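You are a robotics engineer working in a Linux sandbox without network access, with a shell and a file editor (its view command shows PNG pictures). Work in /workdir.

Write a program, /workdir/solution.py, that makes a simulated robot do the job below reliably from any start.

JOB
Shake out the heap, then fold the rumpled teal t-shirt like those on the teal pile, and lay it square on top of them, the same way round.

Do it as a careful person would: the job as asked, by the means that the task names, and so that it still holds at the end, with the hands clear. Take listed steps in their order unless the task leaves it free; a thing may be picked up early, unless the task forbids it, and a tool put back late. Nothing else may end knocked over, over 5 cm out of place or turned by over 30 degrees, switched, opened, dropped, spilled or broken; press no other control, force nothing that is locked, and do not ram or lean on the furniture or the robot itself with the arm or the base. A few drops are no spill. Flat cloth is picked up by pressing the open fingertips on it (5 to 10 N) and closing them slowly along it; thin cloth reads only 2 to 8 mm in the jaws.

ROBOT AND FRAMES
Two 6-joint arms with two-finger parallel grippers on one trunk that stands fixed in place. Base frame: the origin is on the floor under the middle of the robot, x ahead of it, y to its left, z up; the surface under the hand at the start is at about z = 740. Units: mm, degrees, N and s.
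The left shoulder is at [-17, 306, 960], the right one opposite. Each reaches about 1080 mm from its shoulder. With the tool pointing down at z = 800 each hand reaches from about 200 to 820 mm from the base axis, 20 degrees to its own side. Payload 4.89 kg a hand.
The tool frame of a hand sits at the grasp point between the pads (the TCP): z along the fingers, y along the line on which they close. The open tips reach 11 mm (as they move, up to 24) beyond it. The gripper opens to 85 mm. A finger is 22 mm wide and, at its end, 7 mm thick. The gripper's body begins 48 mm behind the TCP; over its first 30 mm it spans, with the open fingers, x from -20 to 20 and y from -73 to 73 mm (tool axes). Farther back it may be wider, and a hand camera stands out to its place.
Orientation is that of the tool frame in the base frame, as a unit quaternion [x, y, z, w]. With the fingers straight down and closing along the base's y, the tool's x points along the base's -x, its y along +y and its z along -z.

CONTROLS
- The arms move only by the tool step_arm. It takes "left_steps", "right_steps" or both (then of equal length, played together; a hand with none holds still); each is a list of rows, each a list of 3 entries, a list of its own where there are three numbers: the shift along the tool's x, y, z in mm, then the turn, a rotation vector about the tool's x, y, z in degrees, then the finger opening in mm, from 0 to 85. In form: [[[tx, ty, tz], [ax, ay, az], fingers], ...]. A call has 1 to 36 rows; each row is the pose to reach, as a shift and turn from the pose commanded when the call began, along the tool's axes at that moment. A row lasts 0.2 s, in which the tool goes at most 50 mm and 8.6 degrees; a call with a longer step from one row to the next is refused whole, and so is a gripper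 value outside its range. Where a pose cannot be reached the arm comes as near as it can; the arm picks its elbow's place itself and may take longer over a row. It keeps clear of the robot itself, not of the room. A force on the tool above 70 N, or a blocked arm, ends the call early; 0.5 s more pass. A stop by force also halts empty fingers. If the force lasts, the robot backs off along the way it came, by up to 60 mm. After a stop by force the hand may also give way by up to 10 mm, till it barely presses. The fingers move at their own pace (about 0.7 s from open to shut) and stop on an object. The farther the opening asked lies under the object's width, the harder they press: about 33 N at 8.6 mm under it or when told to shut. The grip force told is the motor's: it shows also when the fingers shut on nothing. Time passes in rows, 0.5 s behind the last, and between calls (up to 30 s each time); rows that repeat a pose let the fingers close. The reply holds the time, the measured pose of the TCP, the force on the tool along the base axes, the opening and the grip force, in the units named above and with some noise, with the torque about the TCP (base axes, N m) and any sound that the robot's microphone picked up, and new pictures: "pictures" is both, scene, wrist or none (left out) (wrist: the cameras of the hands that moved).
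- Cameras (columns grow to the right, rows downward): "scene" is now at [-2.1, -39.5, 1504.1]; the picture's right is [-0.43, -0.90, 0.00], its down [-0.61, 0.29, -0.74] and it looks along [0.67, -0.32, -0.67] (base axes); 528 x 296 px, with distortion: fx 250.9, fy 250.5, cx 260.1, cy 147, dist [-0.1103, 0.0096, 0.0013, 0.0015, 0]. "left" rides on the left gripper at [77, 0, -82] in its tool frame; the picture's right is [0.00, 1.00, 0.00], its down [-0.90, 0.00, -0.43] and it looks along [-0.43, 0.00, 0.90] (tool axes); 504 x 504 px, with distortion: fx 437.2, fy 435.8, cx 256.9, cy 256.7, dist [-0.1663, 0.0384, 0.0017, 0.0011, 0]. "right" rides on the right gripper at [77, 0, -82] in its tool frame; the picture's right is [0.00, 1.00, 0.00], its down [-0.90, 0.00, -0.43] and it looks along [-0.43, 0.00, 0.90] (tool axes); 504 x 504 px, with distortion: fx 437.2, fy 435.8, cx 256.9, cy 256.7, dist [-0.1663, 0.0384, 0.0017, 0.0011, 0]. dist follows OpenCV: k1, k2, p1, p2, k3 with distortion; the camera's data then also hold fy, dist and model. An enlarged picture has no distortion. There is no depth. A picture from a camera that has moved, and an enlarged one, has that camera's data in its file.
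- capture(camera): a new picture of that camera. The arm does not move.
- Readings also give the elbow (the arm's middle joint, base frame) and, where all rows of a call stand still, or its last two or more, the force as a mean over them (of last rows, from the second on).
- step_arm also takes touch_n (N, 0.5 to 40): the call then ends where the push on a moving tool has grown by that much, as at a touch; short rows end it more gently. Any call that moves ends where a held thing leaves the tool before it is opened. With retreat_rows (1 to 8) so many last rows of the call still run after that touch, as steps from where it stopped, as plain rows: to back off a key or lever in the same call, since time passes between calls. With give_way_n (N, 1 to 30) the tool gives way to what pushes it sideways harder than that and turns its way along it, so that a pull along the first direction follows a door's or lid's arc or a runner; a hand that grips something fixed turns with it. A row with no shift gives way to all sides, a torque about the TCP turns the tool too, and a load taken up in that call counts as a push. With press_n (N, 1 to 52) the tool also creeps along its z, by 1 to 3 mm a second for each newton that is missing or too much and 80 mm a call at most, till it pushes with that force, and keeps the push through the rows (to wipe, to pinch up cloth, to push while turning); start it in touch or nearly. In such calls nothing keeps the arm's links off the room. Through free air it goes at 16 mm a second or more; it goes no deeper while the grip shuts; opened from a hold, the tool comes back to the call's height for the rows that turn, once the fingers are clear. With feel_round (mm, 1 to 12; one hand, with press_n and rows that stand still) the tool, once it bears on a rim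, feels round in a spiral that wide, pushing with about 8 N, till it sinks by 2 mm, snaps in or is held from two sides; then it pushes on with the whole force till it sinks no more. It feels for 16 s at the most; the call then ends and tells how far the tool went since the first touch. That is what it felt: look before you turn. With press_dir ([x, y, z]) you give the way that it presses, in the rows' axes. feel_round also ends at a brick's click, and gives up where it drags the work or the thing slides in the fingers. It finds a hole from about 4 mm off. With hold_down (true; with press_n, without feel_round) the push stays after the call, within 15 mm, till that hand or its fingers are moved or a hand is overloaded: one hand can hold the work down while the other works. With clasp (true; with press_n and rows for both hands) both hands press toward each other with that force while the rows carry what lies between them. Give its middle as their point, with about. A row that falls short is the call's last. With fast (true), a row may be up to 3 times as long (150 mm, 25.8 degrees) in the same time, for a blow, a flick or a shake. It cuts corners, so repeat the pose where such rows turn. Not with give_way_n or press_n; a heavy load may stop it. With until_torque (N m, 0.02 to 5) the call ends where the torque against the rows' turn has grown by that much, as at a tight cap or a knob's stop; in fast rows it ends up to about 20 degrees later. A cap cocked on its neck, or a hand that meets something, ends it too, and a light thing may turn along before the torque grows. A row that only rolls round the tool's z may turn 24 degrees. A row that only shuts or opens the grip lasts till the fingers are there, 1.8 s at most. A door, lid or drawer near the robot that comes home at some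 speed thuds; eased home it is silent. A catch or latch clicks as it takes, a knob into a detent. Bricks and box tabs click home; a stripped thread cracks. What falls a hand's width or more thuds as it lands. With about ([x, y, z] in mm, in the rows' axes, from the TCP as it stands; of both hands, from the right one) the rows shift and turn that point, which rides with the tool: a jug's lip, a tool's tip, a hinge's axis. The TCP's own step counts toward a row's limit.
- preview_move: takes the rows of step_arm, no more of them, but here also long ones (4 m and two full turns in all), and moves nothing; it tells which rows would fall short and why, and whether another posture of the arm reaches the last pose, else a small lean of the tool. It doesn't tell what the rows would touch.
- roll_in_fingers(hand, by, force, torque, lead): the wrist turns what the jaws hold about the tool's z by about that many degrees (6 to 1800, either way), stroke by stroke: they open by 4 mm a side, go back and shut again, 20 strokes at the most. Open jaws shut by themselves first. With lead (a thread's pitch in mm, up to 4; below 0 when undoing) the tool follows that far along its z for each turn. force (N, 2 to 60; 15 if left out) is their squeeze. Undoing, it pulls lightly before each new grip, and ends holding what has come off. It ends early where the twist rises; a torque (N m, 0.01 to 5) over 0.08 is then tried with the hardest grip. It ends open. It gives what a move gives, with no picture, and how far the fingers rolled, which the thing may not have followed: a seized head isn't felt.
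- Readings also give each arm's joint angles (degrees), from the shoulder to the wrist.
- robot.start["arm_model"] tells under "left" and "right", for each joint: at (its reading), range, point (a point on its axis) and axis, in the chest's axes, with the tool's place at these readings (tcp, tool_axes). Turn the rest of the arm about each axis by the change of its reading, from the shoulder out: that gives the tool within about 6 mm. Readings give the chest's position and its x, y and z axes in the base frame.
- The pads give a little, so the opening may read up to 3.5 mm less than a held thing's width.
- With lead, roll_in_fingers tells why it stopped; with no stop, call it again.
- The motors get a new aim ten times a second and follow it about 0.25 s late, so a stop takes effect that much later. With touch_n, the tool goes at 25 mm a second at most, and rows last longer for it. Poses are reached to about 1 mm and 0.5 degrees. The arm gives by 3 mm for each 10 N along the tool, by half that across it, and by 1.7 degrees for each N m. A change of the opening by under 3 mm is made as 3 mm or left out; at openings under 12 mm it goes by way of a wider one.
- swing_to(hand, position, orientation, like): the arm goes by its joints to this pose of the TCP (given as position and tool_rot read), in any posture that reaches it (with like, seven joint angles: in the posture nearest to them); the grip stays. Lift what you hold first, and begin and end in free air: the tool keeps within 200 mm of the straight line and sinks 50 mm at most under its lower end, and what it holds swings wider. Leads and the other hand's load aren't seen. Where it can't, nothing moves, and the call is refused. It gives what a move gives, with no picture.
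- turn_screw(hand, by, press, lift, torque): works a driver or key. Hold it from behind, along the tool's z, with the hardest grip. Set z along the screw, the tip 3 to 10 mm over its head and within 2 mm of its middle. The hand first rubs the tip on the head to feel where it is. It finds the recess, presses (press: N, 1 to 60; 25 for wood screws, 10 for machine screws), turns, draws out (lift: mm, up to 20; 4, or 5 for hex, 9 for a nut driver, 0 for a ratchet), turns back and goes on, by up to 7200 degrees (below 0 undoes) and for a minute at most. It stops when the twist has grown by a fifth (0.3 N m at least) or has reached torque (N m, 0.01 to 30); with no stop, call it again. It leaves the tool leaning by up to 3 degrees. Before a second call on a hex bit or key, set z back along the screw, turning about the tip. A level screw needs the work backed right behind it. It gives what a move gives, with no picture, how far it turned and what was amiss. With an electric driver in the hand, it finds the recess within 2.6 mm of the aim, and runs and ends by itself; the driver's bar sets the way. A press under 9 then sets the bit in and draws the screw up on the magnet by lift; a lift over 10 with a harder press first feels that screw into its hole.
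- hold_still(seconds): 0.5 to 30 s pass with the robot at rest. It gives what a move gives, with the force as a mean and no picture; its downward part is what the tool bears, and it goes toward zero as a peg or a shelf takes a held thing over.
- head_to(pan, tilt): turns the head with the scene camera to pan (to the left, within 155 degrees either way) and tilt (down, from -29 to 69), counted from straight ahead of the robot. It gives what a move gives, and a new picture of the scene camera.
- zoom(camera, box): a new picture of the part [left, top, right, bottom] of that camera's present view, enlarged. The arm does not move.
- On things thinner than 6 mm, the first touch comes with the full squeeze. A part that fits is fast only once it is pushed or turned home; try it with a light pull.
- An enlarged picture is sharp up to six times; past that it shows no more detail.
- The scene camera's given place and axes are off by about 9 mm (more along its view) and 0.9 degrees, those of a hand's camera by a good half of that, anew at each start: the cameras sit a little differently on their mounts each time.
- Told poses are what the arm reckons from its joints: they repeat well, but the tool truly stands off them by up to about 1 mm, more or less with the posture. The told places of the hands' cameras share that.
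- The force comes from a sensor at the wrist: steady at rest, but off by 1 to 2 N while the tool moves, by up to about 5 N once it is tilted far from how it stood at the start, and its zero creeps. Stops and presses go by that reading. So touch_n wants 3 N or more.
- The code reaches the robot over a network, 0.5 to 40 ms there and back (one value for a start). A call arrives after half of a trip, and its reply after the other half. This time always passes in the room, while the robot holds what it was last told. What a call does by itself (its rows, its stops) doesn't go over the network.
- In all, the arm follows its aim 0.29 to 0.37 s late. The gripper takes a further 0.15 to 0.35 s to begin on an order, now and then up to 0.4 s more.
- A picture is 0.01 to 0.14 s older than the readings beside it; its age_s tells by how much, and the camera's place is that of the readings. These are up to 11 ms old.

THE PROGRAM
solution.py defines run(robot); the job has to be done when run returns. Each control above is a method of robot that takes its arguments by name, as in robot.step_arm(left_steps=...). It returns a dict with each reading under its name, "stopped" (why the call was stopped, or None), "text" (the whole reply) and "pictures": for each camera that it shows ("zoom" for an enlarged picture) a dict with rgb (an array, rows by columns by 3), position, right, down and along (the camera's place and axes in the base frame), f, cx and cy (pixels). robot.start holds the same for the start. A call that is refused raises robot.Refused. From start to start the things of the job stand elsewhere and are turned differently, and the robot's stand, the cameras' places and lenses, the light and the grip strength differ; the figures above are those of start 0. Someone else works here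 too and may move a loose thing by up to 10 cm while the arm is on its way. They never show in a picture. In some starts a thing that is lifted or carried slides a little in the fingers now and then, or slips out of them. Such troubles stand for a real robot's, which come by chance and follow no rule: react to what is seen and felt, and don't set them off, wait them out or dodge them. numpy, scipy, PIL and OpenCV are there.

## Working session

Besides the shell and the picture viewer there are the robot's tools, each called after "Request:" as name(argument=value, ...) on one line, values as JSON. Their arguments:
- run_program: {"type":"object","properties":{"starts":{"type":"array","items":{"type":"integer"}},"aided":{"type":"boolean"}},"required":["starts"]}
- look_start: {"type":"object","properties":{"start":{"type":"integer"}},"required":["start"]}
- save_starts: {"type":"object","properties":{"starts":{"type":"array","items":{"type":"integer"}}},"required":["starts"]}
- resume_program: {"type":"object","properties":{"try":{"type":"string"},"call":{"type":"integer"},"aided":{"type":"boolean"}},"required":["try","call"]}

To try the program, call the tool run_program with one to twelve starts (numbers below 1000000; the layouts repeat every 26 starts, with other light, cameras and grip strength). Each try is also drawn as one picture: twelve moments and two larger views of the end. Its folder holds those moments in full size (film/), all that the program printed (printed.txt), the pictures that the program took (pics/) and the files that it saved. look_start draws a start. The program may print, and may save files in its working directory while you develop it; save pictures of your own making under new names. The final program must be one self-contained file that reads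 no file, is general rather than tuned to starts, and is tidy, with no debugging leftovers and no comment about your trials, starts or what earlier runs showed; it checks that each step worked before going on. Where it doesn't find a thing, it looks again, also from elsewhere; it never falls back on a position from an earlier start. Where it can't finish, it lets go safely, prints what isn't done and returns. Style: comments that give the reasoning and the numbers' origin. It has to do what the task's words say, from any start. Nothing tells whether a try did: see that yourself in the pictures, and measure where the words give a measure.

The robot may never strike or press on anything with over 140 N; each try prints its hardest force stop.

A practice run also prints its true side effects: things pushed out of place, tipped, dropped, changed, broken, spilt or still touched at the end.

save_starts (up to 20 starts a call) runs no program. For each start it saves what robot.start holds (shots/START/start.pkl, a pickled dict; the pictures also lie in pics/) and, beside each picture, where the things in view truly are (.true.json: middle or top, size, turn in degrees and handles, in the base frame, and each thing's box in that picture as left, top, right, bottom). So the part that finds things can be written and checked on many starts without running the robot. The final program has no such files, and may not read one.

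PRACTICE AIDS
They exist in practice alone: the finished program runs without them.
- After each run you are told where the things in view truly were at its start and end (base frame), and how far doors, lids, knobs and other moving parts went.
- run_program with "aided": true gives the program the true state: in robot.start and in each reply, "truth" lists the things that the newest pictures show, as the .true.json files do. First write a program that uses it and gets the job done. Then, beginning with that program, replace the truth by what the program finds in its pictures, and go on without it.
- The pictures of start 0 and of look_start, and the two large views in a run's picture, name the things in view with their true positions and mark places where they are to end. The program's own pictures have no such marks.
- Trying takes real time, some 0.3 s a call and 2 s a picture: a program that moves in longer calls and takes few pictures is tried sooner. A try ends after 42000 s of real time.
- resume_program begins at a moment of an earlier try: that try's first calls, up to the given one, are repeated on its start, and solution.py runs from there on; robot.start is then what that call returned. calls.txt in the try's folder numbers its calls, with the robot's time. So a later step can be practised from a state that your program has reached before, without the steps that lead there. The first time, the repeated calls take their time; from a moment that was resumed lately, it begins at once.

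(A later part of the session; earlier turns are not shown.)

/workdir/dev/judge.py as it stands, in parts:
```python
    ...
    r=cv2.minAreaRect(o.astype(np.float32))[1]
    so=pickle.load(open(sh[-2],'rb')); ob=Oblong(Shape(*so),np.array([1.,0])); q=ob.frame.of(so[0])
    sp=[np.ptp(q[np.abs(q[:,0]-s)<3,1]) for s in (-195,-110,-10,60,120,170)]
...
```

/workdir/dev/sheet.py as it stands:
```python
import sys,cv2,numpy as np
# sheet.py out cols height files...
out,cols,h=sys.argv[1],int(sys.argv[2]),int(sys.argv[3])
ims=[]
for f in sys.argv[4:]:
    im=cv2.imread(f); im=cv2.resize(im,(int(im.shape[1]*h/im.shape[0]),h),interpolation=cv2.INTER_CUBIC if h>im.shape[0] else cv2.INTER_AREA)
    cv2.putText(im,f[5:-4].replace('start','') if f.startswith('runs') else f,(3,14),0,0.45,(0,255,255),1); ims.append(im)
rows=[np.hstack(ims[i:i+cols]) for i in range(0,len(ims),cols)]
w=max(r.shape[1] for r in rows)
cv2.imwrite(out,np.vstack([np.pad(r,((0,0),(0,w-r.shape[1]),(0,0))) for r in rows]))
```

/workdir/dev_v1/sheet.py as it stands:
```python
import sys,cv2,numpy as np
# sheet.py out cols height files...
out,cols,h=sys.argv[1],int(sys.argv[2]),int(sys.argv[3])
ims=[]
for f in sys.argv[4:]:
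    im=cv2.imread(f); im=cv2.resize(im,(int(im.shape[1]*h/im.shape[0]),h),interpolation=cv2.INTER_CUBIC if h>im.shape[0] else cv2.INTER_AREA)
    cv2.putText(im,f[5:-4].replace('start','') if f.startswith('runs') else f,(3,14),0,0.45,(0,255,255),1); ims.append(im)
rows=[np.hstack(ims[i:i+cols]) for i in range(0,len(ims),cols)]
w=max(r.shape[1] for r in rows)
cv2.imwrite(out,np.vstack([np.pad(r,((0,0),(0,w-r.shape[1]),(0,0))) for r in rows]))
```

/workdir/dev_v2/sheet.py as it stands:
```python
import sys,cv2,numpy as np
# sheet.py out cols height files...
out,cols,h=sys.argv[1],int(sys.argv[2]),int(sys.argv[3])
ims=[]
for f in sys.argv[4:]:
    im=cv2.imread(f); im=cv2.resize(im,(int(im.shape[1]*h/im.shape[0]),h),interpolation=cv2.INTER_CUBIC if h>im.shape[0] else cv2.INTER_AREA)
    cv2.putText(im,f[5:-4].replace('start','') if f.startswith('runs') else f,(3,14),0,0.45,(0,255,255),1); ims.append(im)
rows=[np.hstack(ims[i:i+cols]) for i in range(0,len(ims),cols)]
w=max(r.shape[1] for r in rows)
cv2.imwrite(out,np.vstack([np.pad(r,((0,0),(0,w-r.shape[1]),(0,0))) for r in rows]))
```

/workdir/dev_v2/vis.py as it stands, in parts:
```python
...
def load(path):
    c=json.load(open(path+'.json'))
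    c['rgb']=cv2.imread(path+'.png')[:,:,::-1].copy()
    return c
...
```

```bash
cd /workdir; python3 dev/judge.py runs/013_start{0,2,3,6,8,9,10,11,13,14,15}; for k in 0 1 2 3 6 8 9 10 11 13 14 15; do echo "== $k"; grep -E '^(spread|first|strip|stack|Trace|.*Setback|\[pinched 5|\[pinched 4|\[bitten|\[laid\]|SHORT)' runs/013_start$k/printed.txt | cut -c1-190; done
```

```text
 0 FL [84. 98.] FR [  93. -117.] NL [-103.   91.] NR [-109.  -91.] far w 215 near w 182 neck [103. -22.] top 820.0 | strip [194. 195. 196. 194. 198. 196.] stack [184. 194. 208. 220. 221.] rect [225. 233.] fill 0.84
== 0
spread 318 x 432 mm, sleeves 61 and 9, collar 142 wide and 0 aside, area 1337, print 4046 [292.1 100.6] -0.2 print [289.1   8.7]
first fold [106.6 116.3 126. ] max 122.7 other side [-148.5 -138.5] print [290.9  24.2] collar [431.1  22.7]
strip 196 x 432 mm at (499, 113), turned 3.2, taper 2, overhang 7, fill 0.97 [207.   -3.8] collar [215.3 -12.7]
[pinched 56] real 3310 t 130 L z769.2 F7.4 o6.5 g18 R z768.5 F4.1 o6.5 g21
[laid] real 3628 t 138 L z828.8 F3.4 o6.1 g18 R z828.3 F-2.0 o6.1 g20
stack 206 x 233 mm at (399, -277), turned 2.6, taper 65, overhang 11, fill 0.92 extent [-114.6 -118.5] [119.2 107.6] collar [118.5 -20.5] camera [ 5.6 -5. ]
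== 1
Traceback (most recent call last):
<run_path>.Setback: no hem
== 2
[bitten] real 558 t 36 L z765.8 F6.2 o2.3 g30 R z766.9 F2.1 o2.3 g23
spread 311 x 431 mm, sleeves 24 and 16, collar 134 wide and -27 aside, area 1290, print 3553 [291.  100.6] -1.7 print [287.4  10.4]
first fold [ 96.3 108.9 121.5] max 120.7 other side [-143.  -138.4] print [288.2  24.7] collar [428.5  21.7]
strip 185 x 433 mm at (499, 108), turned -0.3, taper 14, overhang 10, fill 0.96 [208.   -5.6] collar [216.5  -8.6]
[pinched 56] real 3349 t 135 L z768.6 F4.6 o7.0 g23 R z768.8 F6.9 o7.0 g18
[laid] real 3661 t 143 L z832.2 F0.1 o7.0 g23 R z832.5 F0.5 o6.6 g17
stack 199 x 233 mm at (413, -313), turned 4.5, taper 63, overhang 8, fill 0.92 extent [-111.5 -111.7] [119.3 103.2] collar [120.  -10.7] camera [ 0.3 -8. ]
stack 191 x 233 mm at (413, -313), turned 4.5, taper 30, overhang 10, fill 0.93 extent [-111.3 -101.7] [121.1 101.2] collar [120.7 -11.7] camera [ 0.9 -8.5]
== 3
[bitten] real 533 t 37 L z767.1 F0.2 o3.3 g20 R z767.1 F2.9 o3.3 g16
spread 312 x 421 mm, sleeves 39 and 32, collar 151 wide and -19 aside, area 1277, print 3734 [282.4 110.4] -1.8 print [285.4   5.7]
first fold [97.7 97.  96.3] max 108.1 other side [-143.7 -153.5] print [290.8  10.7] collar [424.6   9.6]
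strip 173 x 437 mm at (491, 94), turned -4.0, taper 27, overhang 12, fill 0.97 [209.5 -23.1] collar [214.6  -6.4]
[pinched 56] real 3330 t 132 L z769.9 F5.2 o7.2 g14 R z769.2 F5.8 o7.2 g12
[laid] real 3690 t 141 L z829.5 F0.0 o7.2 g14 R z829.8 F0.6 o6.3 g10
stack 179 x 240 mm at (427, -345), turned 3.5, taper 47, overhang 6, fill 0.93 extent [-115.   -92.1] [125.4  98.5] collar [122.    5.9] camera [-0.6 -9.5]
== 6
spread 305 x 429 mm, sleeves 51 and 9, collar 138 wide and -3 aside, area 1292, print 3713 [291.8 120.1] -2.6 print [285.9  11. ]
first fold [103.6 113.7 123.7] max 122.6 other side [-134.5 -130.4] print [288.1  29.5] collar [425.3  27. ]
strip 181 x 433 mm at (497, 123), turned 2.5, taper 6, overhang 12, fill 0.98 [205.1 -14.2] collar [216.1 -11.7]
[pinched 56] real 2913 t 125 L z768.9 F5.4 o7.3 g27 R z768.9 F6.5 o7.3 g22
[laid] real 3361 t 132 L z833.1 F0.6 o7.3 g27 R z833.7 F0.2 o6.3 g21
stack 195 x 229 mm at (412, -275), turned 22.9, taper 51, overhang 9, fill 0.93 extent [-117.1 -104.6] [111.4 104.5] collar [110.9 -13.6] camera [-4.7 -9.1]
stack 192 x 228 mm at (413, -275), turned 22.1, taper 34, overhang 5, fill 0.93 extent [-116.2 -100.8] [112.5 100.4] collar [112.  -12.8] camera [-5.2 -9.4]
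== 8
spread 313 x 434 mm, sleeves 74 and 27, collar 136 wide and -7 aside, area 1348, print 3788 [287.7 104.7] -1.7 print [289.5   7.1]
first fold [104.7 103.6 102.4] max 111.5 other side [-141.4 -139. ] print [288.9  16.4] collar [432.1  11.1]
strip 191 x 434 mm at (501, 99), turned -1.6, taper -20, overhang 13, fill 0.96 [213.1 -13.9] collar [214.7  -7.6]
[pinched 56] real 3078 t 132 L z769.3 F4.2 o4.9 g26 R z768.1 F4.4 o3.5 g14
[laid] real 3455 t 140 L z831.3 F-1.7 o4.9 g26 R z836.1 F1.3 o3.5 g14
stack 203 x 252 mm at (403, -371), turned -21.7, taper 92, overhang 16, fill 0.86 extent [-115.7 -127.6] [129.2 104.3] collar [121.2  11.4] camera [ 2.7 -6.4]
== 9
[bitten] real 525 t 38 L z767.5 F6.9 o2.1 g41 R z767.3 F1.8 o2.5 g26
spread 316 x 432 mm, sleeves 32 and 45, collar 142 wide and -7 aside, area 1349, print 3354 [288.8  97.2] 0.3 print [290.1   4.5]
first fold [100.7 107.8 114.8] max 121.9 other side [-151.9 -144. ] print [292.8  18.7] collar [432.9  28.2]
strip 192 x 435 mm at (503, 106), turned 4.1, taper -13, overhang 7, fill 0.97 [213.5 -10.5] collar [218.4  -3. ]
[pinched 56] real 3322 t 137 L z769.1 F3.7 o6.5 g31 R z769.1 F5.1 o7.2 g13
[laid] real 3632 t 144 L z835.8 F0.3 o6.5 g31 R z836.9 F-1.1 o7.2 g11
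stack 201 x 232 mm at (412, -304), turned -6.7, taper 37, overhang 5, fill 0.91 extent [-114.  -102.6] [120.4 107.9] collar [117.5   5.4] camera [ 1.2 -7.4]
== 10
[bitten] real 552 t 39 L z765.8 F6.3 o2.9 g10 R z767.0 F2.6 o2.4 g25
spread 309 x 434 mm, sleeves 10 and 42, collar 146 wide and -2 aside, area 1300, print 3838 [287.2 104.8] 0.1 print [289.2   6.2]
first fold [103.6 102.2 100.9] max 107.9 other side [-143.  -142.7] print [290.5  16.7] collar [431.4  14.9]
strip 175 x 435 mm at (497, 112), turned 0.8, taper -6, overhang 8, fill 0.98 [209.5  -9.1] collar [218.1  -5.2]
[pinched 56] real 3647 t 138 L z768.7 F4.9 o6.5 g29 R z769.1 F5.9 o6.5 g30
[laid] real 3862 t 146 L z834.3 F1.1 o6.5 g28 R z836.0 F-0.6 o6.5 g29
stack 176 x 226 mm at (427, -288), turned 4.7, taper 64, overhang 11, fill 0.93 extent [-112.7 -102.6] [111.8  94.6] collar [112.5  -8.6] camera [-3.2 -7. ]
== 11
[bitten] real 717 t 43 L z766.8 F1.9 o2.5 g11 R z766.7 F5.9 o2.5 g24
spread 313 x 423 mm, sleeves 73 and 79, collar 148 wide and -13 aside, area 1370, print 3632 [293.  102.2] -0.8 print [287.1   3.3]
first fold [105.2 111.5 117.9] max 120.5 other side [-139.8 -137.6] print [289.4  22.6] collar [422.5  26. ]
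strip 186 x 430 mm at (499, 114), turned 1.9, taper -14, overhang 6, fill 0.97 [205.4  -8.6] collar [214.9  -5.2]
[pinched 56] real 3400 t 142 L z767.4 F5.9 o4.3 g24 R z768.2 F6.5 o6.5 g10
[laid] real 3726 t 151 L z832.1 F0.5 o4.3 g24 R z833.0 F0.2 o6.5 g10
stack 205 x 228 mm at (435, -295), turned 4.3, taper 67, overhang 9, fill 0.93 extent [-110.6 -113.4] [115.9 109.2] collar [116.7  -6.4] camera [ 1.3 -8.1]
stack 198 x 227 mm at (434, -293), turned 6.2, taper 42, overhang 6, fill 0.94 extent [-110.8 -102.3] [116.5 107.9] collar [114.1  -1.3] camera [ 1.4 -7.6]
== 13
spread 321 x 430 mm, sleeves 47 and 34, collar 151 wide and -9 aside, area 1363, print 4132 [289.1 113.4] 0.3 print [289.5   3.9]
first fold [ 99.3 105.9 112.5] max 117.8 other side [-145.3 -147.3] print [292.1  17.8] collar [428.3  21.3]
strip 182 x 432 mm at (499, 122), turned 1.0, taper 8, overhang 4, fill 0.97 [209.5 -10.4] collar [216.1  -3.5]
[pinched 56] real 3160 t 130 L z768.4 F5.2 o5.3 g41 R z768.9 F5.4 o6.1 g33
[laid] real 3340 t 134 L z829.2 F-0.1 o5.3 g40 R z828.6 F0.6 o6.1 g32
stack 198 x 243 mm at (457, -242), turned 6.4, taper 59, overhang 8, fill 0.90 extent [-115.   -98.2] [122.4 114.6] collar [122.6  -5.2] camera [-8. -9.]
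stack 195 x 242 mm at (458, -246), turned 5.6, taper 38, overhang 5, fill 0.91 extent [-114.   -99.8] [123.4 105.3] collar [123.3  -9.8] camera [-8.2 -9.7]
== 14
spread 315 x 435 mm, sleeves 38 and 72, collar 140 wide and -16 aside, area 1366, print 3650 [286.8 101.6] -1.6 print [292.1  11.5]
first fold [103.2 106.5 109.7] max 115.8 other side [-147.9 -145.8] print [294.5  18.4] collar [433.4  20.3]
strip 188 x 430 mm at (501, 106), turned -0.9, taper -10, overhang 3, fill 0.97 [213.8  -6. ] collar [215.7  -4.8]
[pinched 44] real 3249 t 136 L z769.9 F4.0 o7.2 g20 R z770.5 F4.5 o8.1 g7
[bitten] real 3354 t 138 L z769.9 F4.2 o7.2 g21 R z770.5 F4.0 o6.8 g14
[laid] real 3670 t 146 L z829.5 F-1.2 o7.2 g22 R z831.6 F2.6 o6.4 g14
stack 195 x 238 mm at (398, -305), turned 1.5, taper 51, overhang 7, fill 0.91 extent [-112.  -114.6] [119.4  93.8] collar [119.6  -8.6] camera [ -5.1 -10.3]
== 15
[bitten] real 577 t 36 L z766.4 F5.9 o2.4 g25 R z767.8 F2.7 o2.8 g25
spread 318 x 433 mm, sleeves 40 and 67, collar 151 wide and -7 aside, area 1373, print 3969 [288.8  99. ] -0.6 print [291.3   3.6]
first fold [103.8 103.1 102.4] max 111.6 other side [-148.1 -147.8] print [293.7  11.1] collar [434.1  18.3]
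strip 186 x 430 mm at (504, 104), turned 0.2, taper -10, overhang 12, fill 0.98 [214.6  -7.7] collar [215.1  -5.1]
[pinched 56] real 3619 t 133 L z770.6 F3.9 o5.2 g6 R z770.8 F3.5 o6.0 g16
[laid] real 3823 t 140 L z832.8 F6.5 o5.2 g6 R z830.2 F-4.7 o5.6 g15
stack 188 x 233 mm at (400, -291), turned 3.7, taper 51, overhang 8, fill 0.94 extent [-115.3 -100.2] [117.5 103.1] collar [117.1 -10.2] camera [ 0.1 -2.2]Traceback (most recent call last):
  File "/workdir/dev/judge.py", line 18, in <module>
    sp=[np.ptp(q[np.abs(q[:,0]-s)<3,1]) for s in (-195,-110,-10,60,120,170)]
        ~~~~~~^^^^^^^^^^^^^^^^^^^^^^^^^
    return _methods._ptp(a, axis=axis, out=out, **kwargs)
           ~~~~~~~~~~~~~^^^^^^^^^^^^^^^^^^^^^^^^^^^^^^^^^
    umr_maximum(a, axis, None, out, keepdims),
    ~~~~~~~~~~~^^^^^^^^^^^^^^^^^^^^^^^^^^^^^^
ValueError: zero-size array to reduction operation maximum which has no identity
```

```bash
cd /workdir; ls runs/013_start2/*.png runs/013_start0/*.png runs/013_start1/*.png; python3 dev/sheet.py view/a.png 6 400 $(for k in 0 1 2 3 6 8 9 10 11 13 14 15; do echo runs/013_start$k/top03.png; done)
```

```text
runs/013_start0/film.png
runs/013_start0/side06.png
runs/013_start0/side08.png
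runs/013_start0/top01.png
runs/013_start0/top02.png
runs/013_start0/top03.png
runs/013_start0/top04.png
runs/013_start0/top05.png
runs/013_start0/top07.png
runs/013_start1/film.png
runs/013_start1/top01.png
runs/013_start1/top02.png
runs/013_start1/top03.png
runs/013_start2/film.png
runs/013_start2/side06.png
runs/013_start2/side08.png
runs/013_start2/side10.png
runs/013_start2/top01.png
runs/013_start2/top02.png
runs/013_start2/top03.png
runs/013_start2/top04.png
runs/013_start2/top05.png
runs/013_start2/top07.png
runs/013_start2/top09.png
```

View /workdir/view/a.png

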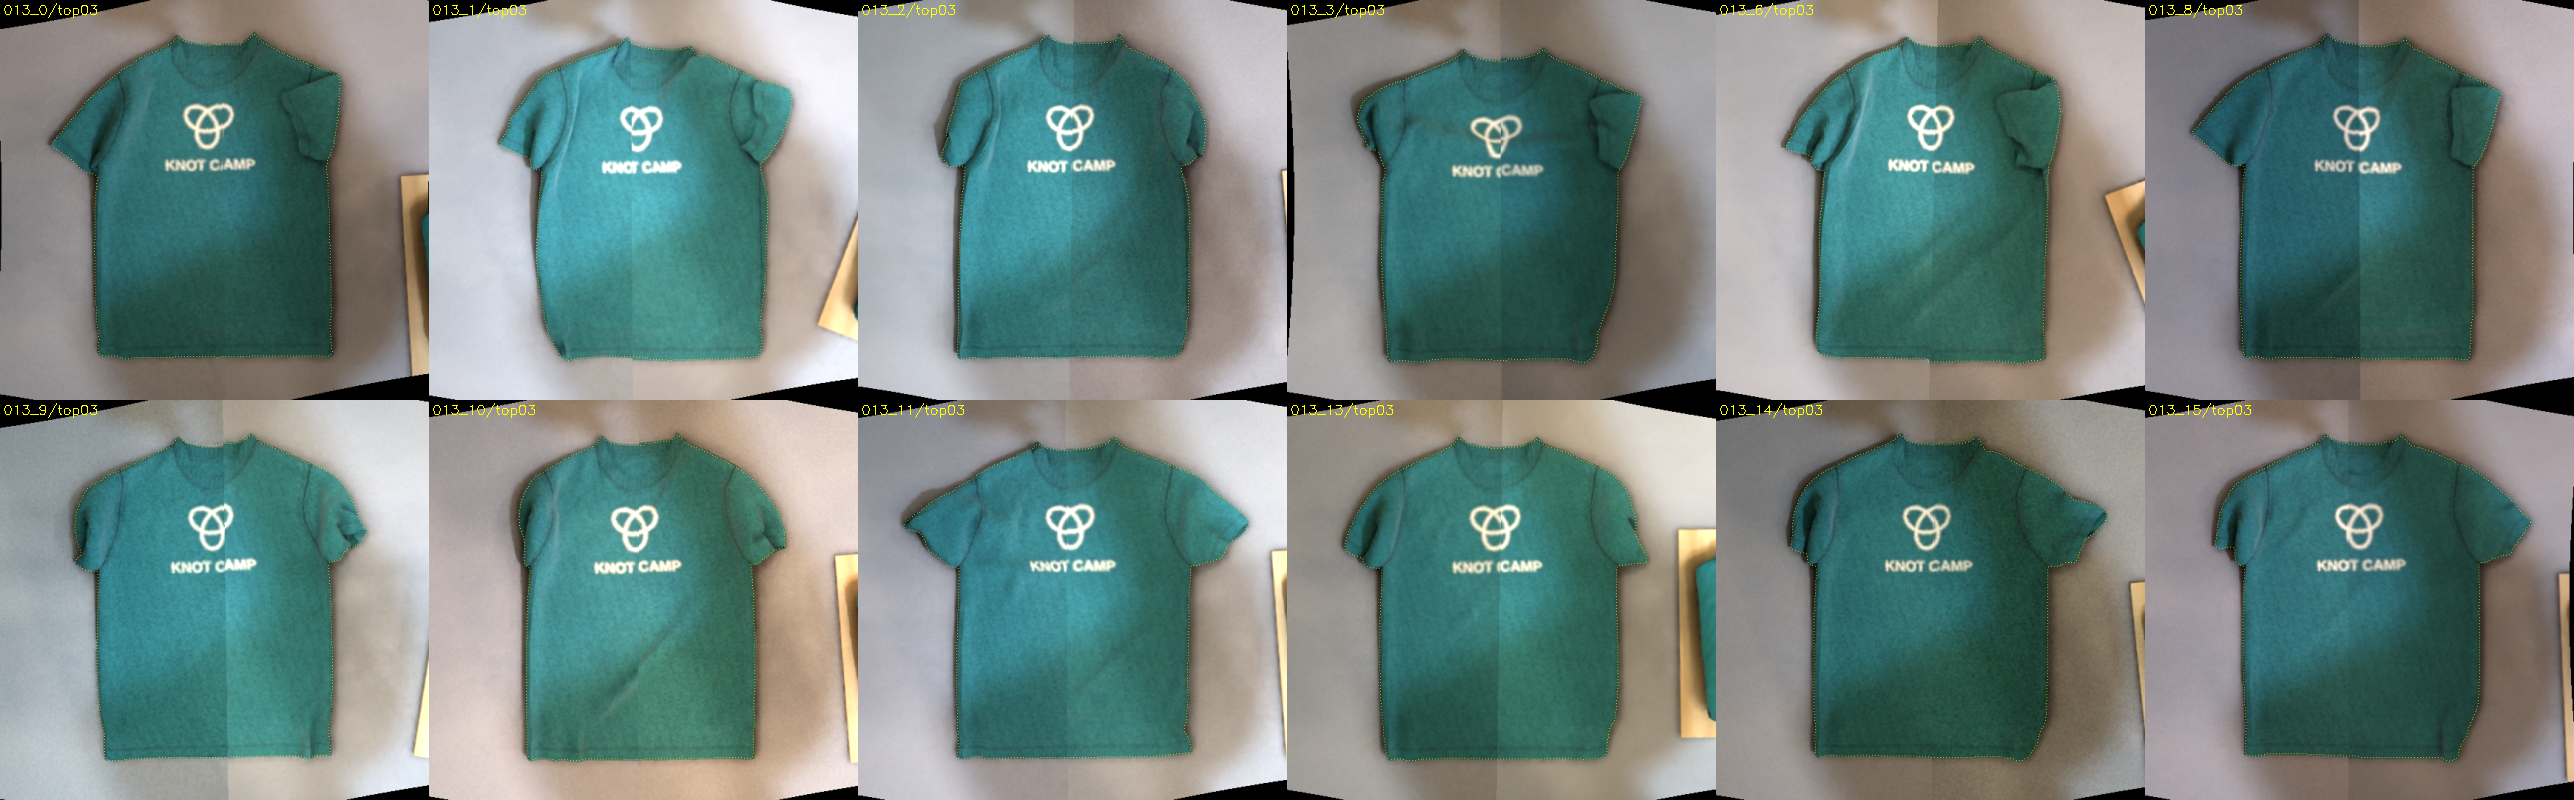

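```bash
cd /workdir; python3 - <<'E'
s=open('dev/judge.py').read()
s=s.replace("so=pickle.load(open(sh[-2],'rb'))","so=[x for x in (pickle.load(open(q,'rb')) for q in sh) if x[0][:,1].mean()>-100][-1]")
open('dev/judge.py','w').write(s)
E
python3 dev/judge.py runs/013_start{0,2,3,6,8,9,10,11,13,14,15}; python3 dev/sheet.py view/a.png 6 400 $(for k in 0 2 3 6 8 9 10 11 13 14 15; do echo runs/013_start$k/top05.png; done);  python3 dev/sheet.py view/b.png 4 340 $(for k in 0 2 3 6 8 9 10 11 13 14 15; do echo runs/013_start$k/side08.png; done) $(for k in 2 6 11 13; do ls runs/013_start$k/side*.png | tail -1; done)
```

```text
 0 FL [84. 98.] FR [  93. -117.] NL [-103.   91.] NR [-109.  -91.] far w 215 near w 182 neck [103. -22.] top 820.0 | strip [194. 195. 196. 194. 198. 196.] stack [184. 194. 208. 220. 221.] rect [225. 233.] fill 0.84
 2 FL [98. 83.] FR [  98. -102.] NL [-108.   88.] NR [-111.  -88.] far w 184 near w 176 neck [107. -12.] top 823.0 | strip [182. 182. 181. 185. 191. 194.] stack [178. 186. 193. 194. 191.] rect [203. 232.] fill 0.88
 3 FL [86. 99.] FR [104. -87.] NL [-103.   84.] NR [-106.  -85.] far w 185 near w 169 neck [108.   3.] top 825.0 | strip [171. 167. 171. 175. 186. 191.] stack [166. 170. 180. 188. 190.] rect [190. 238.] fill 0.88
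 6 FL [92. 84.] FR [  93. -100.] NL [-111.   87.] NR [-114.  -93.] far w 184 near w 180 neck [ 99. -15.] top 821.0 | strip [188. 180. 178. 180. 189. 192.] stack [182. 186. 195. 199. 198.] rect [201. 226.] fill 0.90
 8 FL [102.  99.] FR [  85. -135.] NL [-98.  91.] NR [-85. -88.] far w 234 near w 179 neck [108.   1.] top 820.0 | strip [206. 197. 187. 184. 189. 188.] stack [174. 185. 205. 223. 231.] rect [233. 242.] fill 0.78
 9 FL [ 84. 103.] FR [ 97. -90.] NL [-108.   92.] NR [-109.  -92.] far w 193 near w 184 neck [103.   2.] top 826.0 | strip [201. 197. 190. 187. 192. 191.] stack [186. 193. 204. 208. 208.] rect [211. 231.] fill 0.87
10 FL [81. 96.] FR [  88. -106.] NL [-109.   76.] NR [-110.  -76.] far w 202 near w 152 neck [ 99. -10.] top 831.0 | strip [186. 177. 171. 171. 178. 183.] stack [157. 166. 176. 192. 197.] rect [197. 224.] fill 0.84
11 FL [ 70. 111.] FR [  93. -104.] NL [-106.   91.] NR [-114.  -81.] far w 216 near w 171 neck [108.  -8.] top 822.0 | strip [194. 190. 186. 180. 185. 184.] stack [187. 188. 201. 207. 207.] rect [211. 227.] fill 0.88
13 FL [88. 95.] FR [104. -99.] NL [-110.   82.] NR [-109.  -98.] far w 194 near w 180 neck [108. -11.] top 822.0 | strip [182. 181. 180. 180. 189. 189.] stack [181. 187. 197. 202. 204.] rect [205. 238.] fill 0.89
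14 FL [98. 85.] FR [  91. -114.] NL [-102.   91.] NR [-113.  -91.] far w 199 near w 182 neck [104. -12.] top 822.0 | strip [191. 191. 188. 184. 185. 187.] stack [176. 186. 195. 206. 203.] rect [209. 231.] fill 0.87
15 FL [101.  93.] FR [ 106. -100.] NL [-102.   83.] NR [-111.  -82.] far w 193 near w 166 neck [106. -14.] top 824.0 | strip [197. 190. 183. 181. 186. 188.] stack [175. 178. 188. 199. 203.] rect [203. 232.] fill 0.87[ WARN:0@0.028] global loadsave.cpp:275 findDecoder imread_('runs/013_start13/side08.png'): can't open/read file: check file path/integrity
Traceback (most recent call last):
  File "/workdir/dev/sheet.py", line 6, in <module>
    im=cv2.imread(f); im=cv2.resize(im,(int(im.shape[1]*h/im.shape[0]),h),interpolation=cv2.INTER_CUBIC if h>im.shape[0] else cv2.INTER_AREA)
                                            ^^^^^^^^
AttributeError: 'NoneType' object has no attribute 'shape'
```

View /workdir/view/a.png

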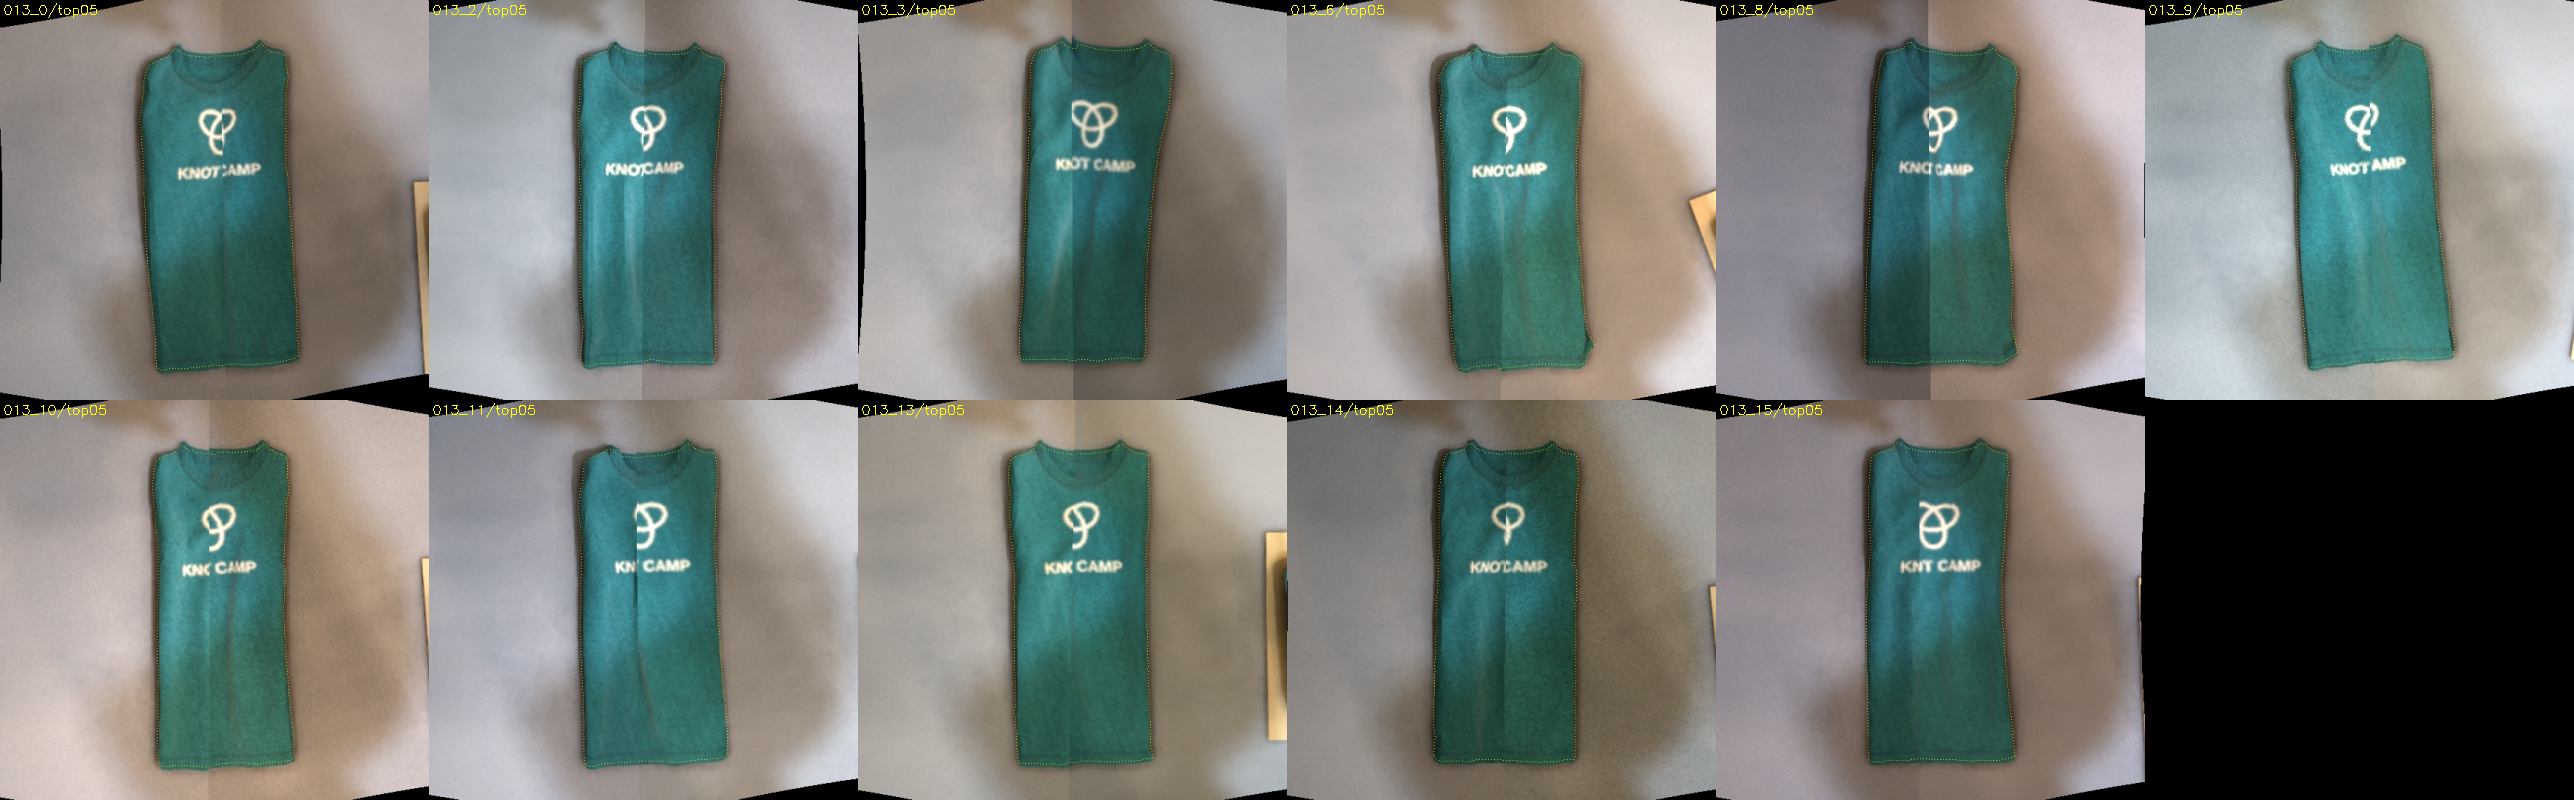

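View /workdir/view/b.png

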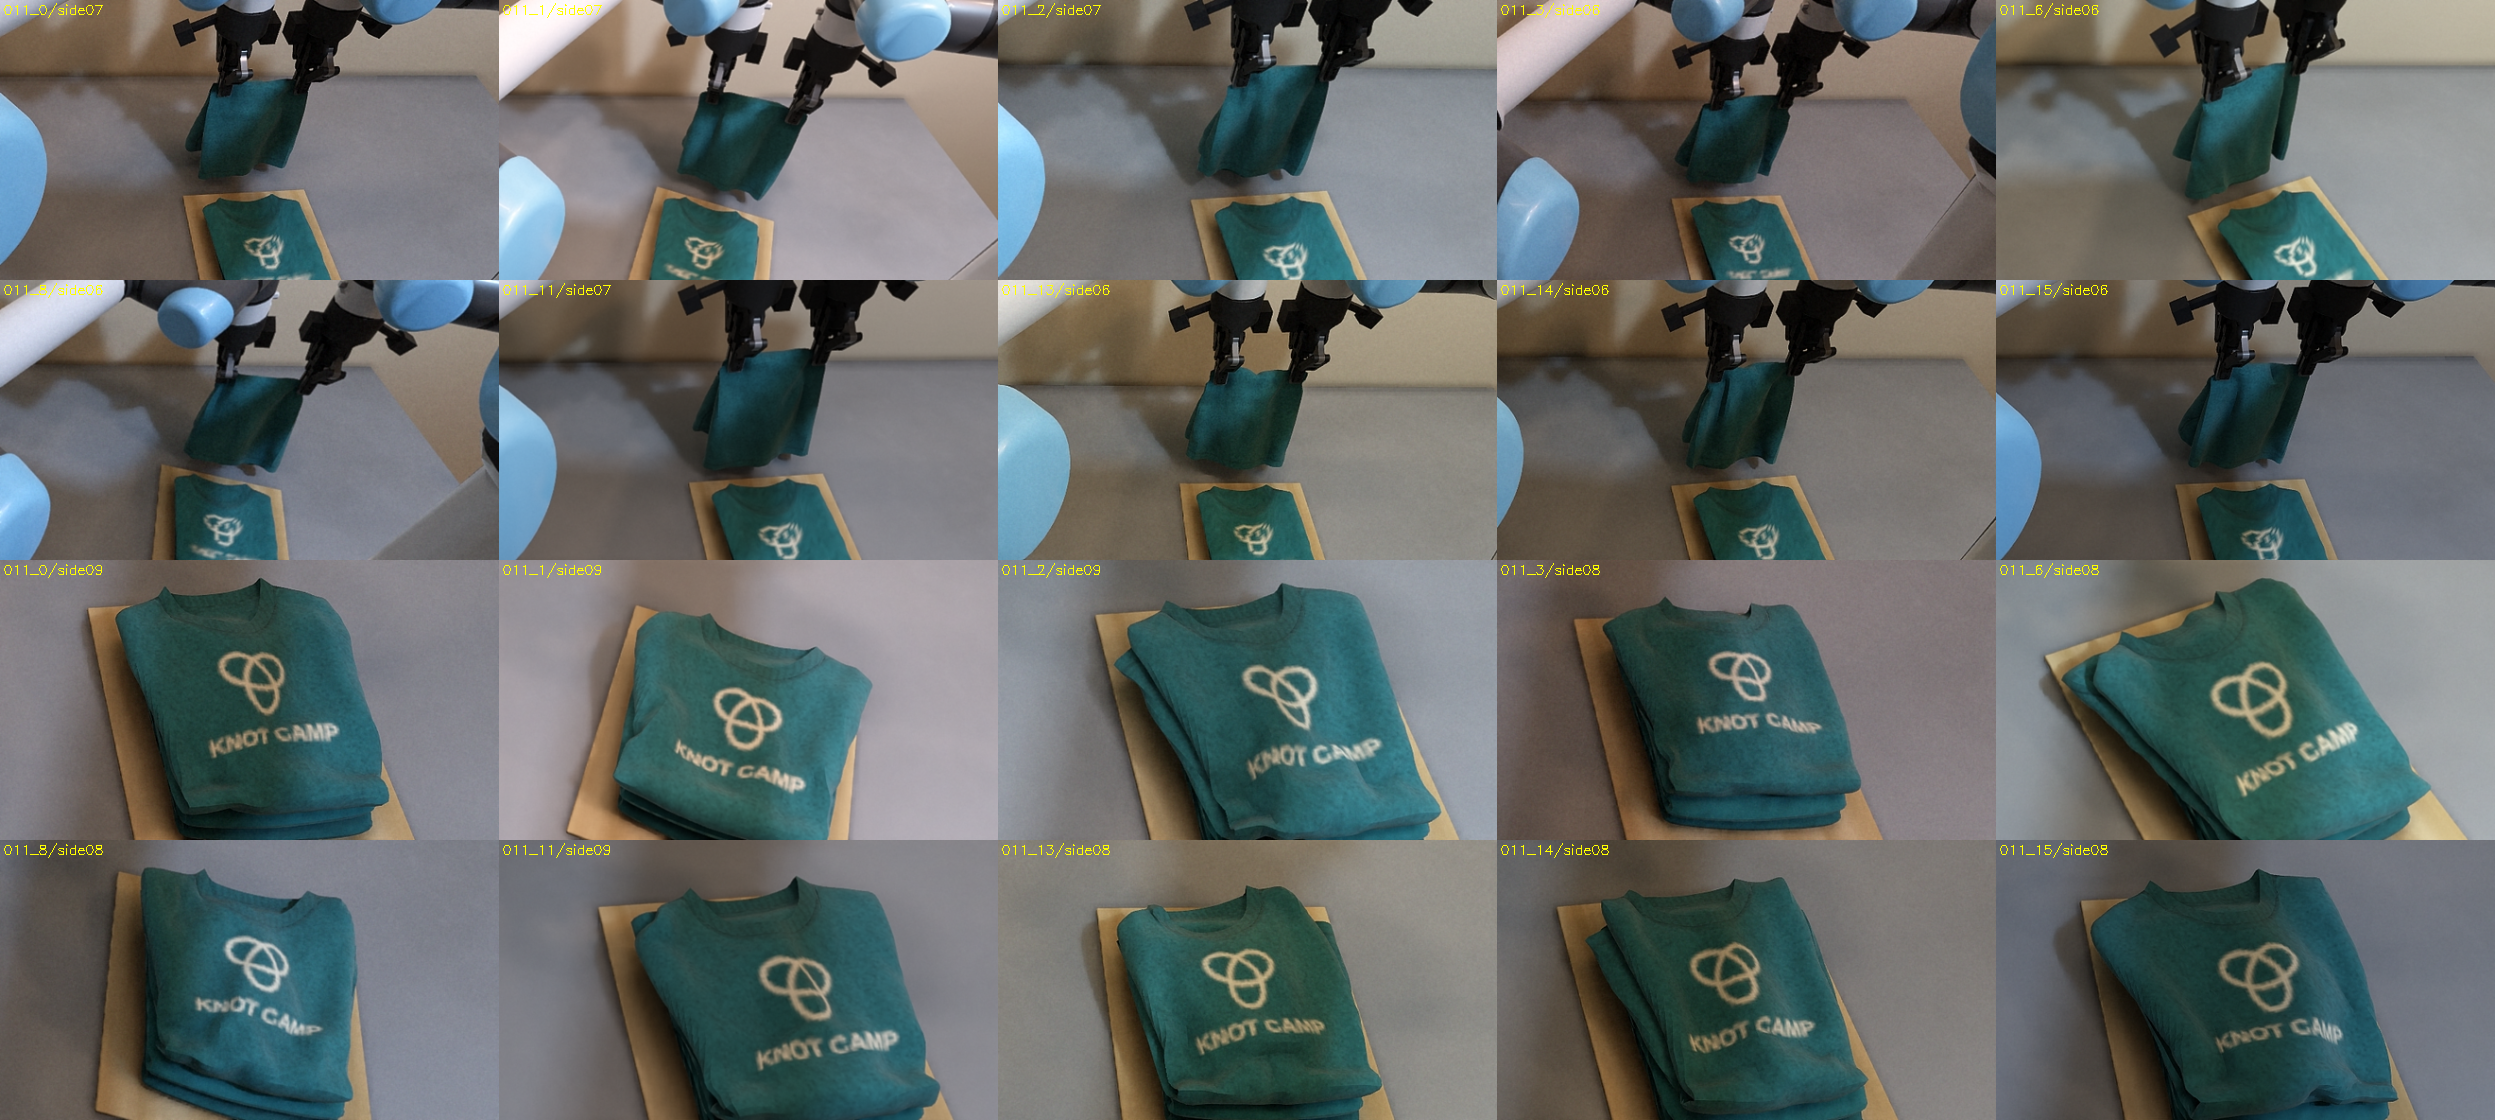

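```bash
cd /workdir; python3 dev/sheet.py view/b.png 4 340 $(for k in 0 2 3 6 8 9 10 11 14 15; do echo runs/013_start$k/side08.png; done) runs/013_start13/side07.png $(for k in 2 6 11 13; do ls runs/013_start$k/side*.png | tail -1; done); python3 dev/sheet.py view/a.png 5 420 $(for k in 0 2 3 6 8 9 10 11 14 15; do echo runs/013_start$k/top07.png; done) runs/013_start13/top06.png $(for k in 2 6 11 13; do ls runs/013_start$k/top*.png | tail -1; done)
```

```text
(no output)
```

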